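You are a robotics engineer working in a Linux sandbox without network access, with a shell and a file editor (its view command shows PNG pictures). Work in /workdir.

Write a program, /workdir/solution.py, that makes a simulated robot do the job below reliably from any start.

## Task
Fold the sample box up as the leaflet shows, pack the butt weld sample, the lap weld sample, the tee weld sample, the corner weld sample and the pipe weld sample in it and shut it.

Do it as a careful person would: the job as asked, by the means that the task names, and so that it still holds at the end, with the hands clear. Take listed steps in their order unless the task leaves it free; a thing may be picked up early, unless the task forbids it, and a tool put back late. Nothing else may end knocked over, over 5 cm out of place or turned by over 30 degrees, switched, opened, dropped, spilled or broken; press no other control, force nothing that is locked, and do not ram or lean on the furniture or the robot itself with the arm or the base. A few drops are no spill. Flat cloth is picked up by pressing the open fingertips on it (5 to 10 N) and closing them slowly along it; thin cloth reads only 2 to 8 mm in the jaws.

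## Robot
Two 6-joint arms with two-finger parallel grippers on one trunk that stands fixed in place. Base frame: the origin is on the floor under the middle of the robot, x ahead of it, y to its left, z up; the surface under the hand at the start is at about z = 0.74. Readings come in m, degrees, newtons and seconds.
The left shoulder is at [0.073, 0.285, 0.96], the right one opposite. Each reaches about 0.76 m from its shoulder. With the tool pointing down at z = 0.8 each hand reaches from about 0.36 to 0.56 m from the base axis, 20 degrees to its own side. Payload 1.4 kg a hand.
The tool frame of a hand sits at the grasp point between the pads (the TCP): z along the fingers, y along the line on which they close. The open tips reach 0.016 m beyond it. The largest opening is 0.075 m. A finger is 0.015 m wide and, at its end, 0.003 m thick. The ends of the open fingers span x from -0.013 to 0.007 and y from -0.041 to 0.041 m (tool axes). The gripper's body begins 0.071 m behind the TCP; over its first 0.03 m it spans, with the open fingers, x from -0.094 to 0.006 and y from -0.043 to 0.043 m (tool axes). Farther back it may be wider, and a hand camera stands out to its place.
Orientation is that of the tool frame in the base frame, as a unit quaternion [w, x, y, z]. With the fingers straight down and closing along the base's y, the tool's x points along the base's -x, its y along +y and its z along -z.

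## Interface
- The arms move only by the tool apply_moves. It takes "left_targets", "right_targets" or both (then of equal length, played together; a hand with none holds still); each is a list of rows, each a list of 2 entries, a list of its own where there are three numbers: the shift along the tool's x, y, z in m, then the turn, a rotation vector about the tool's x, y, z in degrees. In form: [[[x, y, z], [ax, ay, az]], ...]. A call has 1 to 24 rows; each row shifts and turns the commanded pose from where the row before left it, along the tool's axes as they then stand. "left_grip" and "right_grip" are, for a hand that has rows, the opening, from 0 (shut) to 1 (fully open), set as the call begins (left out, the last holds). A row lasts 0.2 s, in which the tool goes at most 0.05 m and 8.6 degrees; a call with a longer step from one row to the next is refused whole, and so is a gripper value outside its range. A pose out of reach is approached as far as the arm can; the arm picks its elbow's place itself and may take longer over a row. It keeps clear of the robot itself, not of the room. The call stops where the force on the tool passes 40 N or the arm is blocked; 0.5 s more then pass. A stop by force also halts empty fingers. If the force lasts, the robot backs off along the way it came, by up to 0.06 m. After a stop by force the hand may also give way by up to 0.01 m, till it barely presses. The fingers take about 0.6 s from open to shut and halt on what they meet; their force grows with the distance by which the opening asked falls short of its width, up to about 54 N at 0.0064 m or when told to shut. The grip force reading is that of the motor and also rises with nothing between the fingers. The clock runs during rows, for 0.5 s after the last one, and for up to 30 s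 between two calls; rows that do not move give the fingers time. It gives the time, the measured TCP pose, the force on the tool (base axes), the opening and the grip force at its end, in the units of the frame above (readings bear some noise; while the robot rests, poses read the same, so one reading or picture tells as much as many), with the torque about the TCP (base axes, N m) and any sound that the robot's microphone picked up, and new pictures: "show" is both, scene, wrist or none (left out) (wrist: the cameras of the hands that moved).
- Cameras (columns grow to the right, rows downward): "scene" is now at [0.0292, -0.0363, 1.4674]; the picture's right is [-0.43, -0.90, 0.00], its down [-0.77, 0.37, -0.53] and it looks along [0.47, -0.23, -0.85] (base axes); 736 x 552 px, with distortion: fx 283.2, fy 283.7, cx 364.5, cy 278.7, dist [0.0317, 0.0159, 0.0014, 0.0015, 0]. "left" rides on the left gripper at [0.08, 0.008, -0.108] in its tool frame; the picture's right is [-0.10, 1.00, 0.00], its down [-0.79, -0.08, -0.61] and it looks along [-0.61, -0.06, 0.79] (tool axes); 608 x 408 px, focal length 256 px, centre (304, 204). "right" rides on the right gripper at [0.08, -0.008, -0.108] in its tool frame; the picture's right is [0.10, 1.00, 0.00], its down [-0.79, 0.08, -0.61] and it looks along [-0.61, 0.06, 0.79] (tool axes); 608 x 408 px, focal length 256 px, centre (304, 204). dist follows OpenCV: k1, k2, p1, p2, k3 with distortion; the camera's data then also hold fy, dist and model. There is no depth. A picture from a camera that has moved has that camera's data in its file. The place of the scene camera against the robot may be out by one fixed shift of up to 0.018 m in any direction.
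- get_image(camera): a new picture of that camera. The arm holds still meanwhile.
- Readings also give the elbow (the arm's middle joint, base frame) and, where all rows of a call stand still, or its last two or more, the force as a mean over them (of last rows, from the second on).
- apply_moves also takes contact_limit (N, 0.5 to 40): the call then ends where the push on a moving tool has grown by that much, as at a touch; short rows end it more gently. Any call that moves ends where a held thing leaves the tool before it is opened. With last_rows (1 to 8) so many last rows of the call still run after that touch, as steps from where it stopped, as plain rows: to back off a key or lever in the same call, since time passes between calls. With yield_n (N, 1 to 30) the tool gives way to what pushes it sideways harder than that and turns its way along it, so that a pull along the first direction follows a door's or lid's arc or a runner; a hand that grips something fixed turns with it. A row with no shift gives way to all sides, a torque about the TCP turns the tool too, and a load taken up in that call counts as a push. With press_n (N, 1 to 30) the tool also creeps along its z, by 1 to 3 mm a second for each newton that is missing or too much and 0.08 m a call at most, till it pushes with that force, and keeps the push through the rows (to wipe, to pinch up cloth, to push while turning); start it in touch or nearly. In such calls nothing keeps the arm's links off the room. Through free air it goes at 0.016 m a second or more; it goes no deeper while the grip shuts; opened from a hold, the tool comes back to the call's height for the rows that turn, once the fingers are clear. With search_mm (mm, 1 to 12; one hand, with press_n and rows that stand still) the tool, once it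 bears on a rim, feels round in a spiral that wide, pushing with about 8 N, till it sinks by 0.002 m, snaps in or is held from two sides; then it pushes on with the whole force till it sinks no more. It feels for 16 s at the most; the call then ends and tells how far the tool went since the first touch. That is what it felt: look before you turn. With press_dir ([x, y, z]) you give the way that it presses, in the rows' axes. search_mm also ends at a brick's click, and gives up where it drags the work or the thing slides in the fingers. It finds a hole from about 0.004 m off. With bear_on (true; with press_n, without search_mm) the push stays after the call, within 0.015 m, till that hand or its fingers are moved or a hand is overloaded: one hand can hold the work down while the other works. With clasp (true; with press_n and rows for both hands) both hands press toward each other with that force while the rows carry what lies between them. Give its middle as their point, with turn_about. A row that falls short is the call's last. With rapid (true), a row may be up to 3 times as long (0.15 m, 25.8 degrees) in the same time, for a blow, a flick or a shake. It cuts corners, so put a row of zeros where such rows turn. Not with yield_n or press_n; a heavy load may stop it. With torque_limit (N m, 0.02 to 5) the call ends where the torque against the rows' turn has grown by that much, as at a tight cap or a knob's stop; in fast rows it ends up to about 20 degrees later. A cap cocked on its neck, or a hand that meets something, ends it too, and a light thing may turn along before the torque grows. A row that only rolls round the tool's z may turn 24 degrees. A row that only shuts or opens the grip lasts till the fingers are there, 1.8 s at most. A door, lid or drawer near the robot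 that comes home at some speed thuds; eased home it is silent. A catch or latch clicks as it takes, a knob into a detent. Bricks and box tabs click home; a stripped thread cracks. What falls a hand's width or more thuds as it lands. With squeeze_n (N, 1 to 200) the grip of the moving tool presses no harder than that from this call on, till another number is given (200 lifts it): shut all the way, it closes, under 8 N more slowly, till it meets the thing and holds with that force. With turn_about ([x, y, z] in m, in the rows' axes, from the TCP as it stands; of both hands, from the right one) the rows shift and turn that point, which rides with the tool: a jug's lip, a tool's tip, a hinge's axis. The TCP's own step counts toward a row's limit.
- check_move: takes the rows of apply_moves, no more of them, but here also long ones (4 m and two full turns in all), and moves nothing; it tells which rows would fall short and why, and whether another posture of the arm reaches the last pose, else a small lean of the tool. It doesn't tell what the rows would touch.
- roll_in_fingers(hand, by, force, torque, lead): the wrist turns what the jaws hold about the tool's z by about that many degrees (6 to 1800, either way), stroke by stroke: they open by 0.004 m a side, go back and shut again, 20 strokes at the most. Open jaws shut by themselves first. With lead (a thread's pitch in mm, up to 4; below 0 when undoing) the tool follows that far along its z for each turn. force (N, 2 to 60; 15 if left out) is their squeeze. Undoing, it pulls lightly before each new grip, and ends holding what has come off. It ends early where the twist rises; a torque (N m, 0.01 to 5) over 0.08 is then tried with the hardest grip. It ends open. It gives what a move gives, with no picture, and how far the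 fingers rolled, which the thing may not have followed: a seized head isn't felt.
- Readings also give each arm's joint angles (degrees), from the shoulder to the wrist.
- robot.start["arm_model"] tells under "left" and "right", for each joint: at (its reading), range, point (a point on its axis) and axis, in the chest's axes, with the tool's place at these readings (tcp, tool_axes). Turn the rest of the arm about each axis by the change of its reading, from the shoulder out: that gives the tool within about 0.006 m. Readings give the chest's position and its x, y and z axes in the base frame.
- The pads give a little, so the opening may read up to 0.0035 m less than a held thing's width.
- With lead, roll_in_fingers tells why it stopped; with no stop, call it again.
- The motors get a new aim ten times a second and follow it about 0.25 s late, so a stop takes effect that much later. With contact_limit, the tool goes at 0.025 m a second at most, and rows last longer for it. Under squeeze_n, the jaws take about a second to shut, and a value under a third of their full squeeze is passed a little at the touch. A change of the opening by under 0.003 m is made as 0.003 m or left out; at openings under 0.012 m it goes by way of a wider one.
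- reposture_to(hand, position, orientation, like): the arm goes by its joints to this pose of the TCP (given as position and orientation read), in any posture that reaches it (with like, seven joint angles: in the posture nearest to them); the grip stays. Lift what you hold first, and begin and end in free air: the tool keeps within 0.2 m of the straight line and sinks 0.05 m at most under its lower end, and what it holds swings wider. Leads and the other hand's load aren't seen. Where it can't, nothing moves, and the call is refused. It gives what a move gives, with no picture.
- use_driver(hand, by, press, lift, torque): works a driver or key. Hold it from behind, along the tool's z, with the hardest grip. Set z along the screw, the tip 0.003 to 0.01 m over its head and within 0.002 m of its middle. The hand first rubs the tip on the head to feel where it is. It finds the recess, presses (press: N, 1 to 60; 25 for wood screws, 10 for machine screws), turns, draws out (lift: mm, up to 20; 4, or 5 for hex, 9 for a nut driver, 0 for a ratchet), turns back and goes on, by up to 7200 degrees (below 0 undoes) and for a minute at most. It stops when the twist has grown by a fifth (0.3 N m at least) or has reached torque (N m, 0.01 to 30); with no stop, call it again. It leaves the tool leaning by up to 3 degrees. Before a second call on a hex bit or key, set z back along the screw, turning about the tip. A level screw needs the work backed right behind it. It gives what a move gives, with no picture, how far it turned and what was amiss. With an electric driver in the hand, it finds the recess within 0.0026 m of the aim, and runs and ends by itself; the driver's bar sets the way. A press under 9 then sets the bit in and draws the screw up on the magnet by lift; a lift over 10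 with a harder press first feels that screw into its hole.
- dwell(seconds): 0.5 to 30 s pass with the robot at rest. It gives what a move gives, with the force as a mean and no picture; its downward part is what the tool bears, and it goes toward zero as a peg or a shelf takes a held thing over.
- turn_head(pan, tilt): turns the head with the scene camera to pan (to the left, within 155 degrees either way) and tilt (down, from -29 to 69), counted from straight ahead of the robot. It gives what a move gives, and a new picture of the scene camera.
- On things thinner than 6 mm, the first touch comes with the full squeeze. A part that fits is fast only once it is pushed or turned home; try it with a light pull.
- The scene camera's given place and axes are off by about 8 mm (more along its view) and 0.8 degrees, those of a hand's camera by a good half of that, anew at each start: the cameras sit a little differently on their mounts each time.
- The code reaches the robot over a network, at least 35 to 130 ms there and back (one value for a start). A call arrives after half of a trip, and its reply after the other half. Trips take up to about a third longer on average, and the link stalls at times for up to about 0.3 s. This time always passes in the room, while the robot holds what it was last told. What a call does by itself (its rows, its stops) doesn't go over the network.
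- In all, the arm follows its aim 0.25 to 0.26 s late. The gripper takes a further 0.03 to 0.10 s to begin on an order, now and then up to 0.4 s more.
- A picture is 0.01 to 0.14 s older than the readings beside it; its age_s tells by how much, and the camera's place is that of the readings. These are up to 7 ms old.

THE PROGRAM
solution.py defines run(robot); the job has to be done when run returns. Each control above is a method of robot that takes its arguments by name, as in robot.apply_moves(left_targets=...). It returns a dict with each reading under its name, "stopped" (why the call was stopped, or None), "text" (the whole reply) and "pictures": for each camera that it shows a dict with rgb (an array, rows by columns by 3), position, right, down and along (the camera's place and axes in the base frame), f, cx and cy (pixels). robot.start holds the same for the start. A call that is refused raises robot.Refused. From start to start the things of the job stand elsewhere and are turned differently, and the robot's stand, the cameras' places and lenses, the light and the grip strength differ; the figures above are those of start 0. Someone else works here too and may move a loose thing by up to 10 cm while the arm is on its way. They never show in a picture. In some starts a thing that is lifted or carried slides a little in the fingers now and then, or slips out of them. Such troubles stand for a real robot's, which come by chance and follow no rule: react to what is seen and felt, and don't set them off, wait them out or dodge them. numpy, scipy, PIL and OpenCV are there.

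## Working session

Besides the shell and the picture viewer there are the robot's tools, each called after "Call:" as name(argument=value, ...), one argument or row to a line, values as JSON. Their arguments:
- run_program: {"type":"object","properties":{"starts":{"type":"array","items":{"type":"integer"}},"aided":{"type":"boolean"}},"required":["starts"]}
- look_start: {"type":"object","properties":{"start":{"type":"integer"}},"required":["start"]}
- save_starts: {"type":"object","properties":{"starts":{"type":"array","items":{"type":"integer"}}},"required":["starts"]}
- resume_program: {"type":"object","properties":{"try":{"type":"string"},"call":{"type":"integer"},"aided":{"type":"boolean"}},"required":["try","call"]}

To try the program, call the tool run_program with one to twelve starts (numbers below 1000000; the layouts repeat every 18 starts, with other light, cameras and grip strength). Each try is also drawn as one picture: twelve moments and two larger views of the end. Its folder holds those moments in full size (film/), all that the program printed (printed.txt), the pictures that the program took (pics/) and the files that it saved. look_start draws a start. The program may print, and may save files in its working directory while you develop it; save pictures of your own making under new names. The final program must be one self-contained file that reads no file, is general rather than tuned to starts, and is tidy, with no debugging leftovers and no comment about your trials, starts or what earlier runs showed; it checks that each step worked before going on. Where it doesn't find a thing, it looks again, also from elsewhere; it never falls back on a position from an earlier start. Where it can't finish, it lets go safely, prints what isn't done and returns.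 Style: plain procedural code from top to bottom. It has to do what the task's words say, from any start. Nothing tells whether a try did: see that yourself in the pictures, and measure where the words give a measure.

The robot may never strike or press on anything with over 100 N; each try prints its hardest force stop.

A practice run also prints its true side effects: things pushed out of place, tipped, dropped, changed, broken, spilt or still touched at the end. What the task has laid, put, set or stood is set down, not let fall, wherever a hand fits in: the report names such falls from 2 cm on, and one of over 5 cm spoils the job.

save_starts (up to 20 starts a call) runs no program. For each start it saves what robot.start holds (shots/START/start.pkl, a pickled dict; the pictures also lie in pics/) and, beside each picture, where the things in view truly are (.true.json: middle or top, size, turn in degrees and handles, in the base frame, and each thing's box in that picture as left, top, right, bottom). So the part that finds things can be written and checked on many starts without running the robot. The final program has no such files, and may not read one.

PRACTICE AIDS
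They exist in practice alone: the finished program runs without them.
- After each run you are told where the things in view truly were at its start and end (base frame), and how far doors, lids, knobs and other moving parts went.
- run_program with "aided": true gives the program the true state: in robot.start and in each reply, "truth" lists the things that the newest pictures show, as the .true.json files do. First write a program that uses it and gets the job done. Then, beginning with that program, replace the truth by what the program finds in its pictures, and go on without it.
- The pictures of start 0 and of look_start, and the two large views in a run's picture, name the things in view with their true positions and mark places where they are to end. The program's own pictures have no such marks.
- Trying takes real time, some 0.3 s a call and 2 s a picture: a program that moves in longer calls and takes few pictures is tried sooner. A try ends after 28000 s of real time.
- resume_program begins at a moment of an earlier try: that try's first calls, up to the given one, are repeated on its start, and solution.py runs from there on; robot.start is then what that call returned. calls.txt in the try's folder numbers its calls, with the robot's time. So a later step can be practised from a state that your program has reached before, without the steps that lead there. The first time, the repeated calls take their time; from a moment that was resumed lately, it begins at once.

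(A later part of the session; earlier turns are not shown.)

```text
[l ok 210/0.65] #340 t=796 box=(356,168,0.1) err=(-11,-1,0.1) frontW=89 top=78/82 innerW=99 Fside=90 Ffe=85/90 Fbe=80 Nside=94/89 Nfe=90 Nbe=80/84
[r ok 213/0.53] #351 t=827 box=(356,139,-8.3) err=(-6,-1,-0.3) TILT2 frontW=89 top=78/82 innerW=99 backW=20 Fside=93/89 Ffe=85/90 Fbe=80 Nside=90 Nfe=90 Nbe=80/84
[r ok 116/0.49] #360 t=855 box=(358,143,-8.3) err=(-7,-1,-0.3) TILT2 frontW=89 top=78/82 innerW=99 backW=21/19 lid=0 Fside=94/89 Fwing=11/74 Ffe=85/90 Fbe=80 Nside=90 Nfe=90 Nbe=80/86
fold the far wing: the fingers missed the card
!! 371 None ['right hand out of reach, approached as far as the arm can: row 1 (row 1: joint 4 at its end (1 is at the shoulder); short by 0.011 m and 4.0 degrees)']
[r ok 126/0.52] #374 t=883 box=(359,143,-8.8) err=(-5,-1,-0.8) frontW=89 top=78/82 innerW=99 backW=22 Fside=97/89 Fwing=19/74 Ffe=85/90 Fbe=80 Nside=90 Nfe=90 Nbe=80/86
[r ok 187/0.46] #380 t=897 box=(355,139,-8.3) err=(-5,-2,-1.3) frontW=89 top=78/82 innerW=99 backW=20 Fside=92/89 Fwing=19/74 Ffe=85/90 Fbe=80 Nside=90 Nfe=90 Nbe=80/86
fold the far wing: the fingers missed the card
[r ok 128/0.52] #397 t=927 box=(352,140,-8.0) err=(-8,-1,-1.0) frontW=89 top=78/82 innerW=99 backW=21 Fside=93/89 Fwing=3/84 Ffe=85/90 Fbe=80 Nside=90 Nfe=90 Nbe=80/85
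[r ok 195/0.47] #403 t=940 box=(354,138,-8.8) err=(-7,-1,-0.8) frontW=89 top=78/82 innerW=99 backW=20 Fside=90 Fwing=3/84 Ffe=85/90 Fbe=80 Nside=90 Nfe=90 Nbe=80/85
fold the far wing: the fingers missed the card
Stopped: could not fold the far wing.
Not done: folding the box, packing the samples, shutting the box (0 samples are in).

start 6: the program ran to its end; ended at 993 s after 450 calls; force stops 0; side effects: none; picture: runs/058_start6/film.png
truly, at the start (base frame, m): sample box middle [0.333, 0.149, 0.741], turned 160.0 degrees; butt weld sample middle [0.408, -0.192, 0.754], turned 49.0 degrees; sample box inside top [0.332, 0.148, 0.743], turned 160.0 degrees; lap weld sample middle [0.408, -0.362, 0.758], turned -121.0 degrees; tee weld sample middle [0.516, -0.228, 0.762], turned 60.0 degrees; corner weld sample middle [0.63, -0.178, 0.752], turned 131.0 degrees; pipe weld sample middle [0.658, -0.327, 0.752], turned -47.0 degrees; sample box back wall middle [0.298, 0.055, 0.741], turned to -0.0 degrees (shut 90.0, open 0.0); sample box lid middle [0.265, -0.034, 0.741], turned to 0.0 degrees (shut 90.0, open 0.0); sample box right back ear middle [0.188, 0.097, 0.741], turned to 0.0 degrees (shut 90.0, open 0.0); sample box right lid wing middle [0.163, 0.0, 0.741], turned to 0.0 degrees (shut 90.0, open 0.0); sample box left back ear middle [0.409, 0.014, 0.741], turned to 0.0 degrees (shut 90.0, open 0.0); sample box left lid wing middle [0.364, -0.075, 0.741], turned to 0.0 degrees (shut 90.0, open 0.0); sample box lid flap middle [0.233, -0.12, 0.741], turned to 0.0 degrees (shut 90.0, open 0.0); sample box right side middle [0.222, 0.191, 0.741], turned to -0.0 degrees (shut 90.0, open 0.0); sample box left side middle [0.444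, 0.108, 0.741], turned to -0.0 degrees (shut 90.0, open 0.0)
truly, at the end (base frame, m): sample box middle [0.353, 0.136, 0.741], turned 172.0 degrees; butt weld sample middle [0.363, -0.248, 0.748], turned 98.0 degrees; sample box inside top [0.353, 0.134, 0.743], turned 172.0 degrees; lap weld sample middle [0.408, -0.362, 0.758], turned -121.0 degrees; tee weld sample middle [0.516, -0.228, 0.762], turned 60.0 degrees; corner weld sample middle [0.63, -0.178, 0.752], turned 131.0 degrees; pipe weld sample middle [0.658, -0.327, 0.752], turned -47.0 degrees; sample box wall top middle [0.363, 0.206, 0.795], turned to 80.0 degrees (shut 90.0, open 0.0); sample box lid flap middle [0.315, -0.133, 0.822], turned to -1.3 degrees (shut 90.0, open 0.0); sample box front wall middle [0.363, 0.209, 0.768], turned to 89.5 degrees (shut 90.0, open 0.0); sample box inner wall middle [0.362, 0.202, 0.77], turned to 99.1 degrees (shut 90.0, open 0.0); sample box right side middle [0.262, 0.149, 0.768], turned to 89.4 degrees (shut 90.0, open 0.0); sample box left front ear middle [0.425, 0.197, 0.769], turned to 89.6 degrees (shut 90.0, open 0.0); locking pin middle [0.488, 0.225, 0.769], turned 0.0 degrees; sample box lid middle [0.327, -0.049, 0.788], turned to -1.7 degrees (shut 90.0, open 0.0); sample box right back ear middle [0.281, 0.071, 0.768], turned to 83.8 degrees (shut 90.0, open 0.0)
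truly, parts that move: sample box back wall turns from 90 (shut) to 0 (open) degrees: -0 at the start, -1.5 to 63 on the way, 23.5 at the end; sample box lid turns from 90 (shut) to 0 (open) degrees: 0 at the start, -1.8 to 2.4 on the way, -1.7 at the end; sample box right back ear turns from 90 (shut) to 0 (open) degrees: 0 at the start, -10.8 to 145.7 on the way, 83.8 at the end; sample box right lid wing turns from 90 (shut) to 0 (open) degrees: 0 at the start, 0 to 1.2 on the way, 1.1 at the end; sample box left back ear turns from 90 (shut) to 0 (open) degrees: 0 at the start, -22.1 to 141.9 on the way, 81.7 at the end; sample box left lid wing turns from 90 (shut) to 0 (open) degrees: 0 at the start, 0 to 149.9 on the way, 86.9 at the end; sample box lid flap turns from 90 (shut) to 0 (open) degrees: 0 at the start, -12.6 to 1.5 on the way, -1.3 at the end; sample box right side turns from 90 (shut) to 0 (open) degrees: -0 at the start, -0 to 141.3 on the way, 89.4 at the end
=0/-8 Fbe=0/-8 Nside=68
[r ok 152/0.60] #248 t=553 box=(338,118,-0.2) err=(2,4,-0.2) Fside=83 Ffe=0/-8 Fbe=0/-7 Nside=69
[r ok 122/0.54] #257 t=572 box=(336,133,-0.2) err=(4,1,-0.4) Fside=82 Ffe=0/-8 Fbe=0/-7 Nside=83
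[l ok 250/0.71] #261 t=584 box=(335,136,-0.0) err=(3,4,-0.3) Fside=83 Ffe=0/-8 Fbe=0/-7 Nside=82
[l ok 200/0.72] #270 t=610 box=(336,137,0.4) err=(3,5,0.4) Fside=83 Ffe=0/-8 Fbe=81 Nside=82
[l ok 307/0.72] #279 t=634 box=(335,137,0.2) err=(2,5,0.2) Fside=82 Ffe=0/-8 Fbe=81 Nside=83 Nbe=83
[l ok 203/0.79] #288 t=657 box=(335,138,0.7) err=(2,6,0.7) Fside=85 Ffe=89/84 Fbe=81 Nside=85 Nbe=83
[l ok 266/0.66] #297 t=681 box=(333,137,0.8) err=(1,4,0.6) Fside=86 Ffe=89/84 Fbe=81 Nside=83 Nfe=89/84 Nbe=83
[l ok 211/0.66] #310 t=717 box=(353,137,-0.0) err=(3,4,1.0) frontW=38 Fside=86 Ffe=89/84 Fbe=81 Nside=82 Nfe=89/83 Nbe=83
[l ok 158/0.44] #335 t=762 box=(352,140,0.0) err=(-0,6,0.0) frontW=20/90 top=1/70 innerW=0/108 Fside=90 Ffe=89 Fbe=81 Nside=91 Nfe=89 Nbe=83
[l ok 219/0.58] #360 t=809 box=(354,140,-0.2) err=(2,4,0.8) frontW=88 top=69 innerW=88/108 Fside=89 Ffe=89 Fbe=81 Nside=91 Nfe=89 Nbe=83
heard 364 click, click
[l ok 196/0.57] #367 t=824 box=(352,140,-0.7) err=(1,3,0.3) frontW=89 top=68/80 innerW=89/99 Fside=89 Ffe=89 Fbe=81 Nside=91 Nfe=89 Nbe=83
[r ok 264/0.68] #378 t=854 box=(356,138,-8.7) err=(5,3,-0.7) frontW=89 top=68/80 innerW=89/99 backW=23 Fside=87 Ffe=89 Fbe=81 Nside=90 Nfe=89 Nbe=83
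[r ok 147/0.61] #387 t=880 box=(355,140,-8.2) err=(3,3,-0.2) frontW=89 top=68/80 innerW=89/99 backW=23 Fside=87 Fwing=1/87 Ffe=89 Fbe=81 Nside=90 Nfe=89 Nbe=83
fold the far wing: the fingers missed the card
[r ok 150/0.61] #404 t=910 box=(355,140,-8.5) err=(3,3,-0.5) frontW=89 top=68/80 innerW=89/99 backW=24 Fside=89 Fwing=4/87 Ffe=89 Fbe=81 Nside=90 Nfe=89 Nbe=83
[r ok 245/0.63] #410 t=923 box=(359,139,-7.9) err=(4,3,0.1) frontW=89 top=68/80 innerW=89/99 backW=23 Fside=85/89 Fwing=4/87 Ffe=89 Fbe=81 Nside=89 Nfe=89 Nbe=83
fold the far wing: the fingers missed the card
[r ok 145/0.59] #424 t=950 box=(357,139,-8.3) err=(2,3,-0.3) frontW=89 top=68/80 innerW=89/99 backW=23 Fside=87 Fwing=2/87 Ffe=89 Fbe=81 Nside=89 Nfe=89 Nbe=83
[r ok 249/0.64] #430 t=963 box=(357,138,-8.2) err=(4,2,-0.2) frontW=89 top=68/80 innerW=89/99 backW=23 Fside=84/89 Fwing=2/87 Ffe=89 Fbe=81 Nside=89 Nfe=89 Nbe=83
fold the far wing: the fingers missed the card
Stopped: could not fold the far wing.
Not done: folding the box, packing the samples, shutting the box (0 samples are in).

start 7: the program ran to its end; ended at 755 s after 316 calls; force stops 0; side effects: none; picture: runs/058_start7/film.png
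truly, at the start (base frame, m): sample box middle [0.303, 0.183, 0.741], turned -168.0 degrees; butt weld sample middle [0.345, -0.37, 0.748], turned -83.0 degrees; sample box inside top [0.303, 0.182, 0.743], turned -168.0 degrees; lap weld sample middle [0.507, -0.355, 0.758], turned 0.0 degrees; tee weld sample middle [0.548, -0.153, 0.752], turned -82.0 degrees; corner weld sample middle [0.468, -0.18, 0.752], turned -24.0 degrees; pipe weld sample middle [0.685, -0.207, 0.752], turned -168.0 degrees; sample box right back ear middle [0.208, 0.061, 0.741], turned to 0.0 degrees (shut 90.0, open 0.0); sample box back wall middle [0.324, 0.085, 0.741], turned to -0.0 degrees (shut 90.0, open 0.0); sample box right lid wing middle [0.239, -0.034, 0.741], turned to 0.0 degrees (shut 90.0, open 0.0); sample box lid middle [0.343, -0.009, 0.741], turned to 0.0 degrees (shut 90.0, open 0.0); sample box right side middle [0.187, 0.159, 0.741], turned to 0.0 degrees (shut 90.0, open 0.0); sample box lid flap middle [0.362, -0.098, 0.741], turned to 0.0 degrees (shut 90.0, open 0.0); sample box left back ear middle [0.439, 0.11, 0.741], turned to 0.0 degrees (shut 90.0, open 0.0); sample box left lid wing middle [0.449, 0.01, 0.741], turned to 0.0 degrees (shut 90.0, open 0.0); sample box left side middle [0.418, 0.208, 0.741], turned to -0.0 degrees (shut 90.0, open 0.0)
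truly, at the end (base frame, m): sample box middle [0.36, 0.141, 0.741], turned 171.0 degrees; butt weld sample middle [0.345, -0.37, 0.748], turned -83.0 degrees; sample box inside top [0.36, 0.139, 0.743], turned 171.0 degrees; lap weld sample middle [0.507, -0.355, 0.758], turned 0.0 degrees; tee weld sample middle [0.548, -0.153, 0.752], turned -82.0 degrees; corner weld sample middle [0.473, -0.243, 0.762], turned 6.0 degrees; pipe weld sample middle [0.685, -0.207, 0.752], turned -168.0 degrees; sample box wall top middle [0.371, 0.211, 0.795], turned to 79.9 degrees (shut 90.0, open 0.0); sample box lid flap middle [0.32, -0.129, 0.818], turned to -1.3 degrees (shut 90.0, open 0.0); sample box front wall middle [0.371, 0.215, 0.768], turned to 89.6 degrees (shut 90.0, open 0.0); sample box inner wall middle [0.37, 0.208, 0.77], turned to 99.2 degrees (shut 90.0, open 0.0); sample box right side middle [0.269, 0.155, 0.768], turned to 89.5 degrees (shut 90.0, open 0.0); locking pin middle [0.488, 0.225, 0.769], turned 0.0 degrees; sample box lid middle [0.332, -0.044, 0.787], turned to -1.9 degrees (shut 90.0, open 0.0); sample box right back ear middle [0.287, 0.077, 0.768], turned to 83.7 degrees (shut 90.0, open 0.0); sample box right lid wing middle [0.226, -0.031, 0.788], turned to 0.9 degrees (shut 90.0, open 0.0)
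truly, parts that move: sample box right back ear turns from 90 (shut) to 0 (open) degrees: 0 at the start, -10.6 to 145.8 on the way, 83.7 at the end; sample box back wall turns from 90 (shut) to 0 (open) degrees: -0 at the start, -1.6 to 62.8 on the way, 22.7 at the end; sample box right lid wing turns from 90 (shut) to 0 (open) degrees: 0 at the start, 0 to 0.9 on the way, 0.9 at the end; sample box lid turns from 90 (shut) to 0 (open) degrees: 0 at the start, -2.1 to 1.8 on the way, -1.9 at the end; sample box right side turns from 90 (shut) to 0 (open) degrees: 0 at the start, 0 to 141.2 on the way, 89.5 at the end; sample box lid flap turns from 90 (shut) to 0 (open) degrees: 0 at the start, -14.6 to 1.2 on the way, -1.3 at the end; sample box left back ear turns from 90 (shut) to 0 (open) degrees: 0 at the start, -24.3 to 138.4 on the way, 80.6 at the end; sample box left lid wing turns from 90 (shut) to 0 (open) degrees: 0 at the start, 0 to 149.7 on the way, 86.8 at the end
4,1,-0.3) Fside=86 Ffe=0/-9 Fbe=0/-10 Nside=70
[r ok 142/0.57] #137 t=345 box=(337,122,-0.1) err=(-5,0,0.3) Fside=84 Ffe=0/-9 Fbe=0/-10 Nside=70
[r ok 114/0.51] #146 t=365 box=(334,133,-0.3) err=(-3,-1,-0.1) Fside=83 Ffe=0/-9 Fbe=0/-10 Nside=83
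[l ok 222/0.62] #150 t=376 box=(333,134,-0.4) err=(-4,0,-0.2) Fside=85 Ffe=0/-9 Fbe=0/-10 Nside=83
[l ok 185/0.67] #159 t=403 box=(335,135,0.2) err=(-3,0,0.4) Fside=84 Ffe=0/-9 Fbe=80 Nside=83
[l ok 273/0.64] #168 t=428 box=(335,135,-0.1) err=(-3,0,0.1) Fside=82/85 Ffe=0/-9 Fbe=80 Nside=83 Nbe=81/84
[l ok 200/0.76] #177 t=452 box=(334,135,0.3) err=(-4,0,0.5) Fside=86 Ffe=84 Fbe=80 Nside=86/83 Nbe=81/84
[l ok 254/0.63] #186 t=476 box=(334,134,0.3) err=(-3,-1,0.3) Fside=87 Ffe=84 Fbe=80 Nside=87/83 Nfe=89/84 Nbe=81/84
[l ok 203/0.61] #199 t=513 box=(352,138,-0.4) err=(-3,-0,0.6) frontW=37 Fside=87 Ffe=84 Fbe=80 Nside=84/82 Nfe=89/83 Nbe=81/84
[l ok 228/0.64] #224 t=561 box=(351,139,-0.6) err=(-6,-1,0.4) frontW=89 top=70/78 innerW=106/101 Fside=89 Ffe=84/90 Fbe=80 Nside=93 Nfe=89 Nbe=81/84
heard 229 click, click
[l ok 213/0.63] #232 t=578 box=(352,139,-0.7) err=(-5,-1,0.3) frontW=88 top=71/80 innerW=107/99 Fside=89 Ffe=84/90 Fbe=80 Nside=92 Nfe=89 Nbe=81/84
[r ok 249/0.64] #243 t=608 box=(356,139,-8.2) err=(-4,-1,-0.2) frontW=88 top=71/80 innerW=107/99 backW=21 Fside=86/89 Ffe=84/90 Fbe=80 Nside=90 Nfe=89 Nbe=81/84
[r ok 141/0.57] #252 t=636 box=(355,141,-7.6) err=(-5,-1,0.4) frontW=88 top=71/80 innerW=107/99 backW=22 lid=0 Fside=87 Fwing=2/87 Ffe=84/90 Fbe=80 Nside=90 Nfe=89 Nbe=81/84
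fold the far wing: the fingers missed the card
[r ok 147/0.58] #269 t=667 box=(357,142,-8.5) err=(-3,-0,-0.5) frontW=88 top=71/80 innerW=107/99 backW=22 lid=0 Fside=89 Fwing=3/87 Ffe=84/90 Fbe=80 Nside=90 Nfe=89 Nbe=81/84
[r ok 233/0.58] #275 t=680 box=(357,140,-8.0) err=(-1,-1,-0.0) frontW=88 top=71/80 innerW=107/99 backW=21 Fside=85/89 Fwing=3/87 Ffe=84/90 Fbe=80 Nside=89 Nfe=89 Nbe=81/84
fold the far wing: the fingers missed the card
[r ok 142/0.57] #290 t=709 box=(354,139,-7.9) err=(-4,-1,0.1) frontW=88 top=71/80 innerW=107/99 backW=22 Fside=87 Fwing=3/87 Ffe=84/90 Fbe=80 Nside=89 Nfe=89 Nbe=81/84
[r ok 236/0.60] #296 t=722 box=(358,140,-8.3) err=(-2,-1,-0.3) frontW=88 top=71/80 innerW=107/99 backW=21 Fside=85/89 Fwing=3/87 Ffe=84/90 Fbe=80 Nside=89 Nfe=89 Nbe=81/84
fold the far wing: the fingers missed the card
Stopped: could not fold the far wing.
Not done: folding the box, packing the samples, shutting the box (0 samples are in).

start 8: the program ran to its end; ended at 822 s after 363 calls; force stops 0; side effects: none; picture: runs/058_start8/film.png
truly, at the start (base frame, m): sample box middle [0.301, 0.113, 0.741], turned -152.0 degrees; butt weld sample middle [0.45, -0.379, 0.758], turned -58.0 degrees; sample box inside top [0.302, 0.111, 0.743], turned -152.0 degrees; lap weld sample middle [0.655, -0.415, 0.748], turned -59.0 degrees; tee weld sample middle [0.448, -0.254, 0.752], turned 132.0 degrees; corner weld sample middle [0.642, -0.244, 0.752], turned 157.0 degrees; pipe weld sample middle [0.539, -0.442, 0.762], turned -16.0 degrees; sample box back wall middle [0.348, 0.024, 0.742], turned to 0.4 degrees (shut 90.0, open 0.0); sample box right back ear middle [0.244, -0.031, 0.742], turned to 0.0 degrees (shut 90.0, open 0.0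); sample box right side middle [0.197, 0.057, 0.741], turned to 0.0 degrees (shut 90.0, open 0.0); sample box lid middle [0.393, -0.06, 0.743], turned to 0.3 degrees (shut 90.0, open 0.0); sample box right lid wing middle [0.3, -0.114, 0.743], turned to -0.0 degrees (shut 90.0, open 0.0); sample box front wall middle [0.253, 0.202, 0.742], turned to 0.0 degrees (shut 90.0, open 0.0); sample box lid flap middle [0.436, -0.14, 0.744], turned to -0.0 degrees (shut 90.0, open 0.0); sample box left back ear middle [0.452, 0.08, 0.741], turned to -0.0 degrees (shut 90.0, open 0.0); sample box left side middle [0.405, 0.169, 0.741], turned to -0.0 degrees (shut 90.0, open 0.0)
truly, at the end (base frame, m): sample box middle [0.363, 0.141, 0.741], turned 172.0 degrees; butt weld sample middle [0.45, -0.379, 0.758], turned -58.0 degrees; sample box inside top [0.362, 0.139, 0.743], turned 172.0 degrees; lap weld sample middle [0.655, -0.415, 0.748], turned -59.0 degrees; tee weld sample middle [0.448, -0.254, 0.752], turned 132.0 degrees; corner weld sample middle [0.642, -0.244, 0.752], turned 157.0 degrees; pipe weld sample middle [0.539, -0.442, 0.762], turned -16.0 degrees; sample box wall top middle [0.372, 0.211, 0.795], turned to 79.6 degrees (shut 90.0, open 0.0); sample box lid flap middle [0.326, -0.126, 0.826], turned to -5.6 degrees (shut 90.0, open 0.0); stop pin middle [0.451, 0.434, 0.774], turned -88.0 degrees; sample box front wall middle [0.373, 0.214, 0.768], turned to 89.6 degrees (shut 90.0, open 0.0); sample box inner wall middle [0.372, 0.207, 0.77], turned to 99.5 degrees (shut 90.0, open 0.0); stop pin middle [0.45, 0.49, 0.774], turned -90.0 degrees; sample box right side middle [0.272, 0.153, 0.768], turned to 90.0 degrees (shut 90.0, open 0.0); clamp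 nut middle [0.52, 0.432, 0.762], turned -90.0 degrees; heel pin middle [0.51, 0.49, 0.765], turned -90.0 degrees
truly, parts that move: sample box back wall turns from 90 (shut) to 0 (open) degrees: 0.4 at the start, -1.6 to 63.5 on the way, 24.7 at the end; sample box right back ear turns from 90 (shut) to 0 (open) degrees: 0 at the start, -11.1 to 145.4 on the way, 84.2 at the end; sample box right side turns from 90 (shut) to 0 (open) degrees: 0 at the start, 0 to 141.4 on the way, 90 at the end; sample box lid turns from 90 (shut) to 0 (open) degrees: 0.3 at the start, -1 to 2.1 on the way, -1 at the end; sample box right lid wing turns from 90 (shut) to 0 (open) degrees: -0 at the start, -0 to 1.3 on the way, 0.9 at the end; sample box front wall turns from 90 (shut) to 0 (open) degrees: 0 at the start, -0.2 to 90.5 on the way, 89.6 at the end; sample box lid flap turns from 90 (shut) to 0 (open) degrees: -0 at the start, -16.9 to 1.3 on the way, -5.6 at the end; sample box left back ear turns from 90 (shut) to 0 (open) degrees: -0 at the start, -20.8 to 139.9 on the way, 81.3 at the end
82 Ffe=0/-7 Fbe=0/-7 Nside=84
[l ok 218/0.61] #178 t=416 box=(332,131,-0.8) err=(-9,0,-0.6) Fside=83 Ffe=0/-7 Fbe=0/-7 Nside=83
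[l ok 175/0.65] #186 t=441 box=(334,131,-0.3) err=(-7,0,-0.1) Fside=83 Ffe=0/-7 Fbe=80 Nside=83
[l ok 268/0.65] #195 t=464 box=(333,131,-0.4) err=(-8,0,-0.2) Fside=81 Ffe=0/-7 Fbe=80 Nside=83 Nbe=80/84
[l ok 185/0.74] #204 t=488 box=(332,132,-0.0) err=(-9,1,0.2) Fside=84 Ffe=84 Fbe=80 Nside=85 Nbe=80/84
[l ok 263/0.68] #212 t=511 box=(333,130,-0.1) err=(-8,-2,0.1) Fside=86 Ffe=84 Fbe=80 Nside=83 Nfe=89/84 Nbe=80/84
[l ok 195/0.63] #225 t=547 box=(352,136,0.1) err=(-8,-0,0.1) frontW=37 Fside=86 Ffe=84 Fbe=80 Nside=85/81 Nfe=89/83 Nbe=80/84
[l ok 180/0.48] #250 t=593 box=(350,137,0.1) err=(-11,1,1.1) frontW=20/90 top=61/78 innerW=50/101 Fside=89 Ffe=84/90 Fbe=80 Nside=93/91 Nfe=89 Nbe=80/83
[l ok 211/0.64] #275 t=640 box=(351,135,-0.0) err=(-9,-1,-0.0) frontW=87/90 top=70 innerW=108 Fside=89 Ffe=84/90 Fbe=80 Nside=94/90 Nfe=89 Nbe=80/83
heard 280 click, click
[l ok 173/0.57] #283 t=656 box=(351,133,0.7) err=(-9,-0,0.7) frontW=87/90 top=71/80 innerW=88/100 Fside=89 Ffe=84/90 Fbe=80 Nside=92/89 Nfe=89 Nbe=80/83
[r ok 231/0.61] #294 t=686 box=(360,138,-8.6) err=(-7,-1,-0.6) frontW=87/90 top=71/80 innerW=88/100 backW=24 Fside=83/89 Ffe=84/90 Fbe=80 Nside=90 Nfe=89 Nbe=80/84
[r ok 128/0.54] #303 t=712 box=(358,140,-7.5) err=(-9,-0,0.5) frontW=87/90 top=71/80 innerW=88/100 backW=24 flap=0/-6 Fside=85/89 Fwing=5/87 Ffe=84/90 Fbe=80 Nside=90 Nfe=89 Nbe=80/84
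fold the far wing: the fingers missed the card
[r ok 133/0.57] #320 t=742 box=(359,140,-7.8) err=(-7,-1,-0.8) frontW=87/90 top=71/80 innerW=88/100 backW=25 flap=0/-6 Fside=87 Fwing=5/87 Ffe=84/90 Fbe=80 Nside=90 Nfe=89 Nbe=80/84
[r ok 227/0.59] #326 t=755 box=(358,140,-7.7) err=(-7,-1,-0.7) frontW=87/90 top=71/80 innerW=88/100 backW=23 flap=0/-6 Fside=82/89 Fwing=5/87 Ffe=84/90 Fbe=80 Nside=89 Nfe=89 Nbe=80/84
fold the far wing: the fingers missed the card
[r ok 131/0.55] #340 t=781 box=(356,140,-7.2) err=(-8,-1,-0.2) frontW=87/90 top=71/80 innerW=88/100 backW=25 flap=0/-6 Fside=85/89 Fwing=6/87 Ffe=84/90 Fbe=80 Nside=89 Nfe=89 Nbe=80/84
[r ok 218/0.59] #346 t=794 box=(357,140,-8.2) err=(-6,-1,-0.2) frontW=87/90 top=71/80 innerW=88/100 backW=23 flap=0/-6 Fside=82/89 Fwing=6/87 Ffe=84/90 Fbe=80 Nside=89 Nfe=89 Nbe=80/84
fold the far wing: the fingers missed the card
Stopped: could not fold the far wing.
Not done: folding the box, packing the samples, shutting the box (0 samples are in).

start 10: the program ran to its end; ended at 939 s after 404 calls; force stops 1, the hardest at 40 N; side effects: none; picture: runs/058_start10/film.png
truly, at the start (base frame, m): sample box middle [0.32, -0.027, 0.741], turned 173.0 degrees; butt weld sample middle [0.618, -0.307, 0.748], turned -95.0 degrees; sample box inside top [0.32, -0.029, 0.743], turned 173.0 degrees; lap weld sample middle [0.495, -0.292, 0.748], turned 45.0 degrees; tee weld sample middle [0.462, -0.428, 0.762], turned 9.0 degrees; corner weld sample middle [0.564, -0.423, 0.762], turned 59.0 degrees; pipe weld sample middle [0.44, -0.493, 0.757], turned 63.0 degrees; sample box right side middle [0.203, -0.013, 0.741], turned to -0.0 degrees (shut 90.0, open 0.0); sample box lid flap middle [0.286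, -0.313, 0.741], turned to 0.0 degrees (shut 90.0, open 0.0); sample box back wall middle [0.308, -0.128, 0.741], turned to -0.0 degrees (shut 90.0, open 0.0); sample box right back ear middle [0.191, -0.113, 0.741], turned to 0.0 degrees (shut 90.0, open 0.0); sample box front wall middle [0.332, 0.073, 0.741], turned to -0.0 degrees (shut 90.0, open 0.0); sample box right front ear middle [0.215, 0.086, 0.741], turned to -0.0 degrees (shut 90.0, open 0.0); sample box wall top middle [0.336, 0.102, 0.741], turned to -0.0 degrees (shut 90.0, open 0.0); sample box lid middle [0.297, -0.222, 0.741], turned to -0.0 degrees (shut 90.0, open 0.0); sample box left side middle [0.438, -0.042, 0.741], turned to -0.0 degrees (shut 90.0, open 0.0)
truly, at the end (base frame, m): sample box middle [0.357, 0.139, 0.741], turned 172.0 degrees; butt weld sample middle [0.618, -0.307, 0.748], turned -95.0 degrees; sample box inside top [0.357, 0.138, 0.743], turned 172.0 degrees; lap weld sample middle [0.495, -0.292, 0.748], turned 45.0 degrees; tee weld sample middle [0.462, -0.428, 0.762], turned 9.0 degrees; corner weld sample middle [0.564, -0.423, 0.762], turned 59.0 degrees; pipe weld sample middle [0.44, -0.493, 0.757], turned 63.0 degrees; sample box wall top middle [0.367, 0.21, 0.795], turned to 75.2 degrees (shut 90.0, open 0.0); sample box lid flap middle [0.32, -0.132, 0.816], turned to -1.2 degrees (shut 90.0, open 0.0); sample box front wall middle [0.367, 0.213, 0.768], turned to 89.7 degrees (shut 90.0, open 0.0); sample box inner wall middle [0.367, 0.206, 0.77], turned to 103.7 degrees (shut 90.0, open 0.0); sample box right side middle [0.267, 0.152, 0.768], turned to 90.6 degrees (shut 90.0, open 0.0); stop pin middle [0.5, 0.384, 0.774], turned -90.0 degrees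; stop pin middle [0.5, 0.44, 0.774], turned -90.0 degrees; stop pin middle [0.5, 0.496, 0.774], turned -90.0 degrees; sample box lid middle [0.332, -0.047, 0.785], turned to -0.9 degrees (shut 90.0, open 0.0)
truly, parts that move: sample box right side turns from 90 (shut) to 0 (open) degrees: -0 at the start, -0 to 140.7 on the way, 90.6 at the end; sample box lid flap turns from 90 (shut) to 0 (open) degrees: 0 at the start, -9.9 to 1.8 on the way, -1.2 at the end; sample box back wall turns from 90 (shut) to 0 (open) degrees: -0 at the start, -1.9 to 60.9 on the way, 21.2 at the end; sample box right back ear turns from 90 (shut) to 0 (open) degrees: 0 at the start, -9.6 to 145.8 on the way, 85 at the end; sample box front wall turns from 90 (shut) to 0 (open) degrees: -0 at the start, -0.2 to 90.6 on the way, 89.7 at the end; sample box right front ear turns from 90 (shut) to 0 (open) degrees: -0 at the start, -9.4 to 145 on the way, 89.6 at the end; sample box wall top turns from 90 (shut) to 0 (open) degrees: -0 at the start, -0.1 to 98.1 on the way, 75.2 at the end; sample box lid turns from 90 (shut) to 0 (open) degrees: -0 at the start, -13.6 to 0.8 on the way, -0.9 at the end
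=(345,153,-1.3) err=(-6,1,0.7) frontW=39 Fside=86 Ffe=90/84 Fbe=81 Nside=85/80 Nfe=88/82 Nbe=79/83
[l ok 131/0.38] #241 t=611 box=(358,137,-1.4) err=(-4,2,-0.4) frontW=39 Fside=85 Ffe=90/84 Fbe=81 Nside=84/80 Nfe=88/82 Nbe=79/83
  dragged to [0.355 0.135 0.   ]
[l ok 142/0.56] #266 t=658 box=(354,140,-1.1) err=(-8,2,0.9) frontW=75/90 top=20/70 innerW=16/108 Fside=88 Ffe=90 Fbe=81 Nside=94/90 Nfe=88 Nbe=79/83
[l ok 146/0.42] #291 t=705 box=(352,141,-1.1) err=(-7,0,0.9) frontW=88 top=71/75 innerW=92/104 Fside=87 Ffe=90 Fbe=81 Nside=93/89 Nfe=88 Nbe=79/83
[l ok 141/0.37] #299 t=722 box=(352,141,-1.2) err=(-7,0,0.8) frontW=19/90 top=62/77 innerW=50/102 Fside=90 Ffe=90 Fbe=81 Nside=92/89 Nfe=88 Nbe=79/83
!! 305 stopped in row 3 (left hand): the force on the tool passed its limit at 40 N (the readings are from after the stop); the commanded pose is now the measured one []
heard 315 click, click
[l ok 201/0.55] #325 t=770 box=(359,157,-0.8) err=(-4,-3,0.2) frontW=86/90 top=80/75 innerW=101/104 Fside=89 Ffe=90 Fbe=81 Nside=92 Nfe=88 Nbe=79/83
[r ok 245/0.55] #336 t=800 box=(354,141,-8.0) err=(-1,-1,0.0) TILT2 frontW=86/90 top=80/75 innerW=101/104 backW=17 Fside=90 Ffe=90 Fbe=81 Nside=90 Nfe=88 Nbe=79/84
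[r ok 129/0.48] #345 t=828 box=(356,144,-8.0) err=(-2,0,-0.0) frontW=86/90 top=80/75 innerW=101/104 backW=20 lid=0 Fside=89 Fwing=12/74 Ffe=90 Fbe=81 Nside=90 Nfe=88 Nbe=79/87
fold the far wing: the fingers missed the card
!! 356 None ['right hand out of reach, approached as far as the arm can: row 1 (row 1: joint 4 at its end (1 is at the shoulder); short by 0.01 m and 4.0 degrees)']
[r ok 140/0.51] #359 t=856 box=(354,147,-6.6) err=(-3,1,0.4) frontW=86/90 top=80/75 innerW=101/104 backW=20 Fside=88 Fwing=19/74 Ffe=90 Fbe=81 Nside=90 Nfe=88 Nbe=79/87
[r ok 235/0.53] #365 t=869 box=(356,141,-8.2) err=(0,-1,-0.2) frontW=86/90 top=80/75 innerW=101/104 backW=20 Fside=86 Fwing=19/74 Ffe=90 Fbe=81 Nside=91 Nfe=88 Nbe=79/86
fold the far wing: the fingers missed the card
[r ok 141/0.52] #380 t=897 box=(355,141,-8.2) err=(-1,0,-0.2) frontW=86/90 top=80/75 innerW=101/104 backW=22 Fside=88 Fwing=12/80 Ffe=90 Fbe=81 Nside=91 Nfe=88 Nbe=79/86
[r ok 230/0.52] #386 t=910 box=(358,139,-8.1) err=(-0,-1,-0.1) frontW=86/90 top=80/75 innerW=101/104 backW=20 Fside=86 Fwing=12/80 Ffe=90 Fbe=81 Nside=90 Nfe=88 Nbe=79/85
fold the far wing: the fingers missed the card
Stopped: could not fold the far wing.
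Not done: folding the box, packing the samples, shutting the box (0 samples are in).

start 12: the program ran to its end; ended at 946 s after 391 calls; force stops 2, the hardest at 40 N; side effects: none; picture: runs/058_start12/film.png
truly, at the start (base frame, m): sample box middle [0.331, 0.124, 0.741], turned 179.0 degrees; butt weld sample middle [0.455, -0.154, 0.748], turned 76.0 degrees; sample box inside top [0.331, 0.122, 0.743], turned 179.0 degrees; lap weld sample middle [0.621, -0.252, 0.748], turned 47.0 degrees; tee weld sample middle [0.526, -0.311, 0.762], turned -101.0 degrees; corner weld sample middle [0.342, -0.204, 0.754], turned -65.0 degrees; pipe weld sample middle [0.495, -0.408, 0.758], turned 102.0 degrees; sample box back wall middle [0.329, 0.023, 0.741], turned to -0.0 degrees (shut 90.0, open 0.0); sample box right back ear middle [0.211, 0.027, 0.741], turned to 0.0 degrees (shut 90.0, open 0.0); sample box right side middle [0.213, 0.127, 0.741], turned to -0.0 degrees (shut 90.0, open 0.0); sample box left back ear middle [0.447, 0.021, 0.741], turned to 0.0 degrees (shut 90.0, open 0.0); sample box lid middle [0.326, -0.073, 0.742], turned to 0.0 degrees (shut 90.0, open 0.0); sample box left side middle [0.449, 0.121, 0.741], turned to 0.0 degrees (shut 90.0, open 0.0); sample box front wall middle [0.334, 0.224, 0.741], turned to 0.0 degrees (shut 90.0, open 0.0); sample box right lid wing middle [0.219, -0.073, 0.742], turned to 0.0 degrees (shut 90.0, open 0.0); sample box lid flap middle [0.324, -0.163, 0.742], turned to -0.1 degrees (shut 90.0, open 0.0)
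truly, at the end (base frame, m): sample box middle [0.336, 0.127, 0.741], turned 178.0 degrees; butt weld sample middle [0.385, 0.147, 0.751], turned 178.0 degrees; sample box inside top [0.336, 0.126, 0.743], turned 178.0 degrees; lap weld sample middle [0.378, 0.093, 0.751], turned 177.0 degrees; sample box wall top middle [0.339, 0.198, 0.795], turned to 80.1 degrees (shut 90.0, open 0.0); sample box front wall middle [0.339, 0.202, 0.768], turned to 89.6 degrees (shut 90.0, open 0.0); sample box inner wall middle [0.339, 0.195, 0.77], turned to 99.2 degrees (shut 90.0, open 0.0); sample box lid flap middle [0.338, 0.191, 0.768], turned to 87.7 degrees (shut 90.0, open 0.0); sample box right lid wing middle [0.248, 0.128, 0.772], turned to 88.0 degrees (shut 90.0, open 0.0); sample box right side middle [0.244, 0.131, 0.768], turned to 89.5 degrees (shut 90.0, open 0.0); sample box lid middle [0.335, 0.122, 0.792], turned to 92.2 degrees (shut 90.0, open 0.0); locking pin middle [0.488, 0.225, 0.769], turned 0.0 degrees; sample box left lid wing middle [0.423, 0.121, 0.772], turned to 88.0 degrees (shut 90.0, open 0.0); sample box left side middle [0.427, 0.124, 0.768], turned to 89.5 degrees (shut 90.0, open 0.0); clamp nut middle [0.52, 0.532, 0.762], turned -90.0 degrees; sample box right back ear middle [0.27, 0.059, 0.768], turned to 89.6 degrees (shut 90.0, open 0.0)
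truly, parts that move: sample box back wall turns from 90 (shut) to 0 (open) degrees: -0 at the start, -2 to 90.5 on the way, 89.8 at the end; sample box right back ear turns from 90 (shut) to 0 (open) degrees: 0 at the start, -14.8 to 145.8 on the way, 89.6 at the end; sample box right side turns from 90 (shut) to 0 (open) degrees: -0 at the start, -0 to 141.8 on the way, 89.5 at the end; sample box left back ear turns from 90 (shut) to 0 (open) degrees: 0 at the start, -18.4 to 141.3 on the way, 89.6 at the end; sample box lid turns from 90 (shut) to 0 (open) degrees: 0 at the start, -2.6 to 92.2 on the way, 92.2 at the end; sample box left side turns from 90 (shut) to 0 (open) degrees: 0 at the start, 0 to 144.5 on the way, 89.5 at the end; sample box front wall turns from 90 (shut) to 0 (open) degrees: 0 at the start, 0 to 90.5 on the way, 89.6 at the end; sample box right lid wing turns from 90 (shut) to 0 (open) degrees: 0 at the start, 0 to 146.9 on the way, 88 at the end
ing=86 Nfe=88 Nbe=83
[r ok 239/0.59] #295 t=719 box=(373,138,4.0) err=(7,-3,0.0) frontW=88 top=71/80 innerW=106/99 backW=15 flap=56/60 Fside=93/89 Fwing=84/87 Ffe=84/90 Fbe=81 Nside=90 Nwing=86 Nfe=88 Nbe=83
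[r ok 275/0.58] #302 t=732 box=(347,124,-2.2) err=(8,-3,-0.2) frontW=88 top=71/80 innerW=106/99 backW=17 flap=56/60 Fside=92/89 Fwing=84/87 Ffe=84/90 Fbe=81 Nside=90 Nwing=86 Nfe=88 Nbe=83
  pick #307 butt(514,-169,0,y18,q1.07)~8 {'tilt': 20.0, 'width': 0.0278, 'short': 0.0, 'heading': 18.0}
[r ok 176/0.67] #308 t=749 box=(345,125,-2.1) err=(6,-2,-0.1) frontW=88 top=71/80 innerW=106/99 backW=20 flap=56/60 Fside=90 Fwing=84/87 Ffe=84/90 Fbe=81 Nside=88 Nwing=86 Nfe=88 Nbe=83
  down #313 [0.398 0.147 0.743] 88 20
  pick #319 corner(311,-247,0,y18,q0.84)~3 {'tilt': 20.0, 'width': 0.0273, 'short': 0.0, 'heading': 18.0}
[r ok 175/0.66] #320 t=776 box=(344,126,-2.1) err=(5,-1,-0.1) frontW=88 top=71/80 innerW=106/99 backW=20 flap=56/60 Fside=88 Fwing=84/87 Ffe=84/90 Fbe=81 Nside=88 Nwing=86 Nfe=88 Nbe=83
  down #325 [0.292 0.152 0.743] 88 18
  pick #333 lap(622,-254,0,y138,q1.01)~8 {'tilt': 28.0, 'width': 0.0357, 'short': 0.0, 'heading': 318.0}
[r ok 160/0.66] #335 t=810 box=(341,126,-2.5) err=(4,-1,-0.5) frontW=88 top=71/80 innerW=106/99 backW=13/18 flap=56/60 Fside=87 Fwing=84/87 Ffe=84/90 Fbe=81 Nside=88 Nwing=86 Nfe=88 Nbe=83
  down #340 [0.388 0.091 0.743] 88 18
  pick #346 tee(527,-319,10,y78,q0.66)~9 {'tilt': 12.0, 'width': 0.0352, 'short': 0.0, 'heading': 78.0}
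[r ok 166/0.66] #347 t=837 box=(342,126,-2.4) err=(5,-1,-0.4) frontW=88 top=71/80 innerW=106/99 backW=17 flap=56/60 Fside=88 Fwing=84/87 Ffe=84/90 Fbe=81 Nside=87 Nwing=86 Nfe=88 Nbe=83
  down #352 [0.293 0.095 0.743] 88 18
  pick #359 corner(492,-417,10,y102,q0.66)~pip8 {'tilt': 41.0, 'width': 0.0333, 'short': 0.0, 'heading': 282.0}
[r ok 169/0.65] #361 t=870 box=(341,126,-2.4) err=(5,-1,-0.4) frontW=88 top=71/80 innerW=106/99 backW=22/18 flap=56/60 Fside=88 Fwing=84/87 Ffe=84/90 Fbe=81 Nside=86 Nwing=86 Nfe=88 Nbe=83
  down #366 [0.341 0.122 0.743] 88 28
  samples edge -0.432
[r ok 236/0.54] #369 t=886 box=(343,125,-2.7) err=(7,-2,-0.7) frontW=88 top=71/80 innerW=106/99 backW=17 flap=56/60 Fside=93/89 Fwing=84/87 Ffe=84/90 Fbe=81 Nside=88 Nwing=86 Nfe=88 Nbe=83
[r ok 148/0.48] #390 t=942 box=(342,124,-2.4) err=(6,-3,-0.4) frontW=88 top=71/80 innerW=106/99 backW=89 lid=92 flap=86 Fside=94/89 Fwing=84/88 Ffe=84/90 Fbe=81/90 Nside=92 Nwing=86 Nfe=88 Nbe=83/90
The box is folded, packed and shut.

start 13: the program ran to its end; ended at 819 s after 372 calls; force stops 2, the hardest at 40 N; side effects: none; picture: runs/058_start13/film.png
truly, at the start (base frame, m): sample box middle [0.356, 0.071, 0.742], turned -170.0 degrees; butt weld sample middle [0.47, -0.175, 0.751], turned 29.0 degrees; sample box inside top [0.356, 0.07, 0.743], turned -170.0 degrees; lap weld sample middle [0.323, -0.249, 0.75], turned -47.0 degrees; tee weld sample middle [0.386, -0.347, 0.758], turned 1.0 degrees; corner weld sample middle [0.508, -0.43, 0.762], turned 93.0 degrees; pipe weld sample middle [0.613, -0.311, 0.752], turned 141.0 degrees; sample box lid flap middle [0.405, -0.212, 0.741], turned to -0.0 degrees (shut 90.0, open 0.0); sample box right side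 middle [0.239, 0.051, 0.742], turned to 0.1 degrees (shut 90.0, open 0.0); sample box right back ear middle [0.257, -0.048, 0.742], turned to 0.0 degrees (shut 90.0, open 0.0); sample box back wall middle [0.373, -0.028, 0.742], turned to -0.2 degrees (shut 90.0, open 0.0); sample box right front ear middle [0.222, 0.149, 0.742], turned to 0.5 degrees (shut 90.0, open 0.0); sample box right lid wing middle [0.285, -0.144, 0.742], turned to 0.3 degrees (shut 90.0, open 0.0); sample box lid middle [0.389, -0.122, 0.741], turned to 0.2 degrees (shut 90.0, open 0.0); sample box front wall middle [0.338, 0.17, 0.742], turned to -0.0 degrees (shut 90.0, open 0.0); sample box wall top middle [0.333, 0.2, 0.742], turned to 0.0 degrees (shut 90.0, open 0.0)
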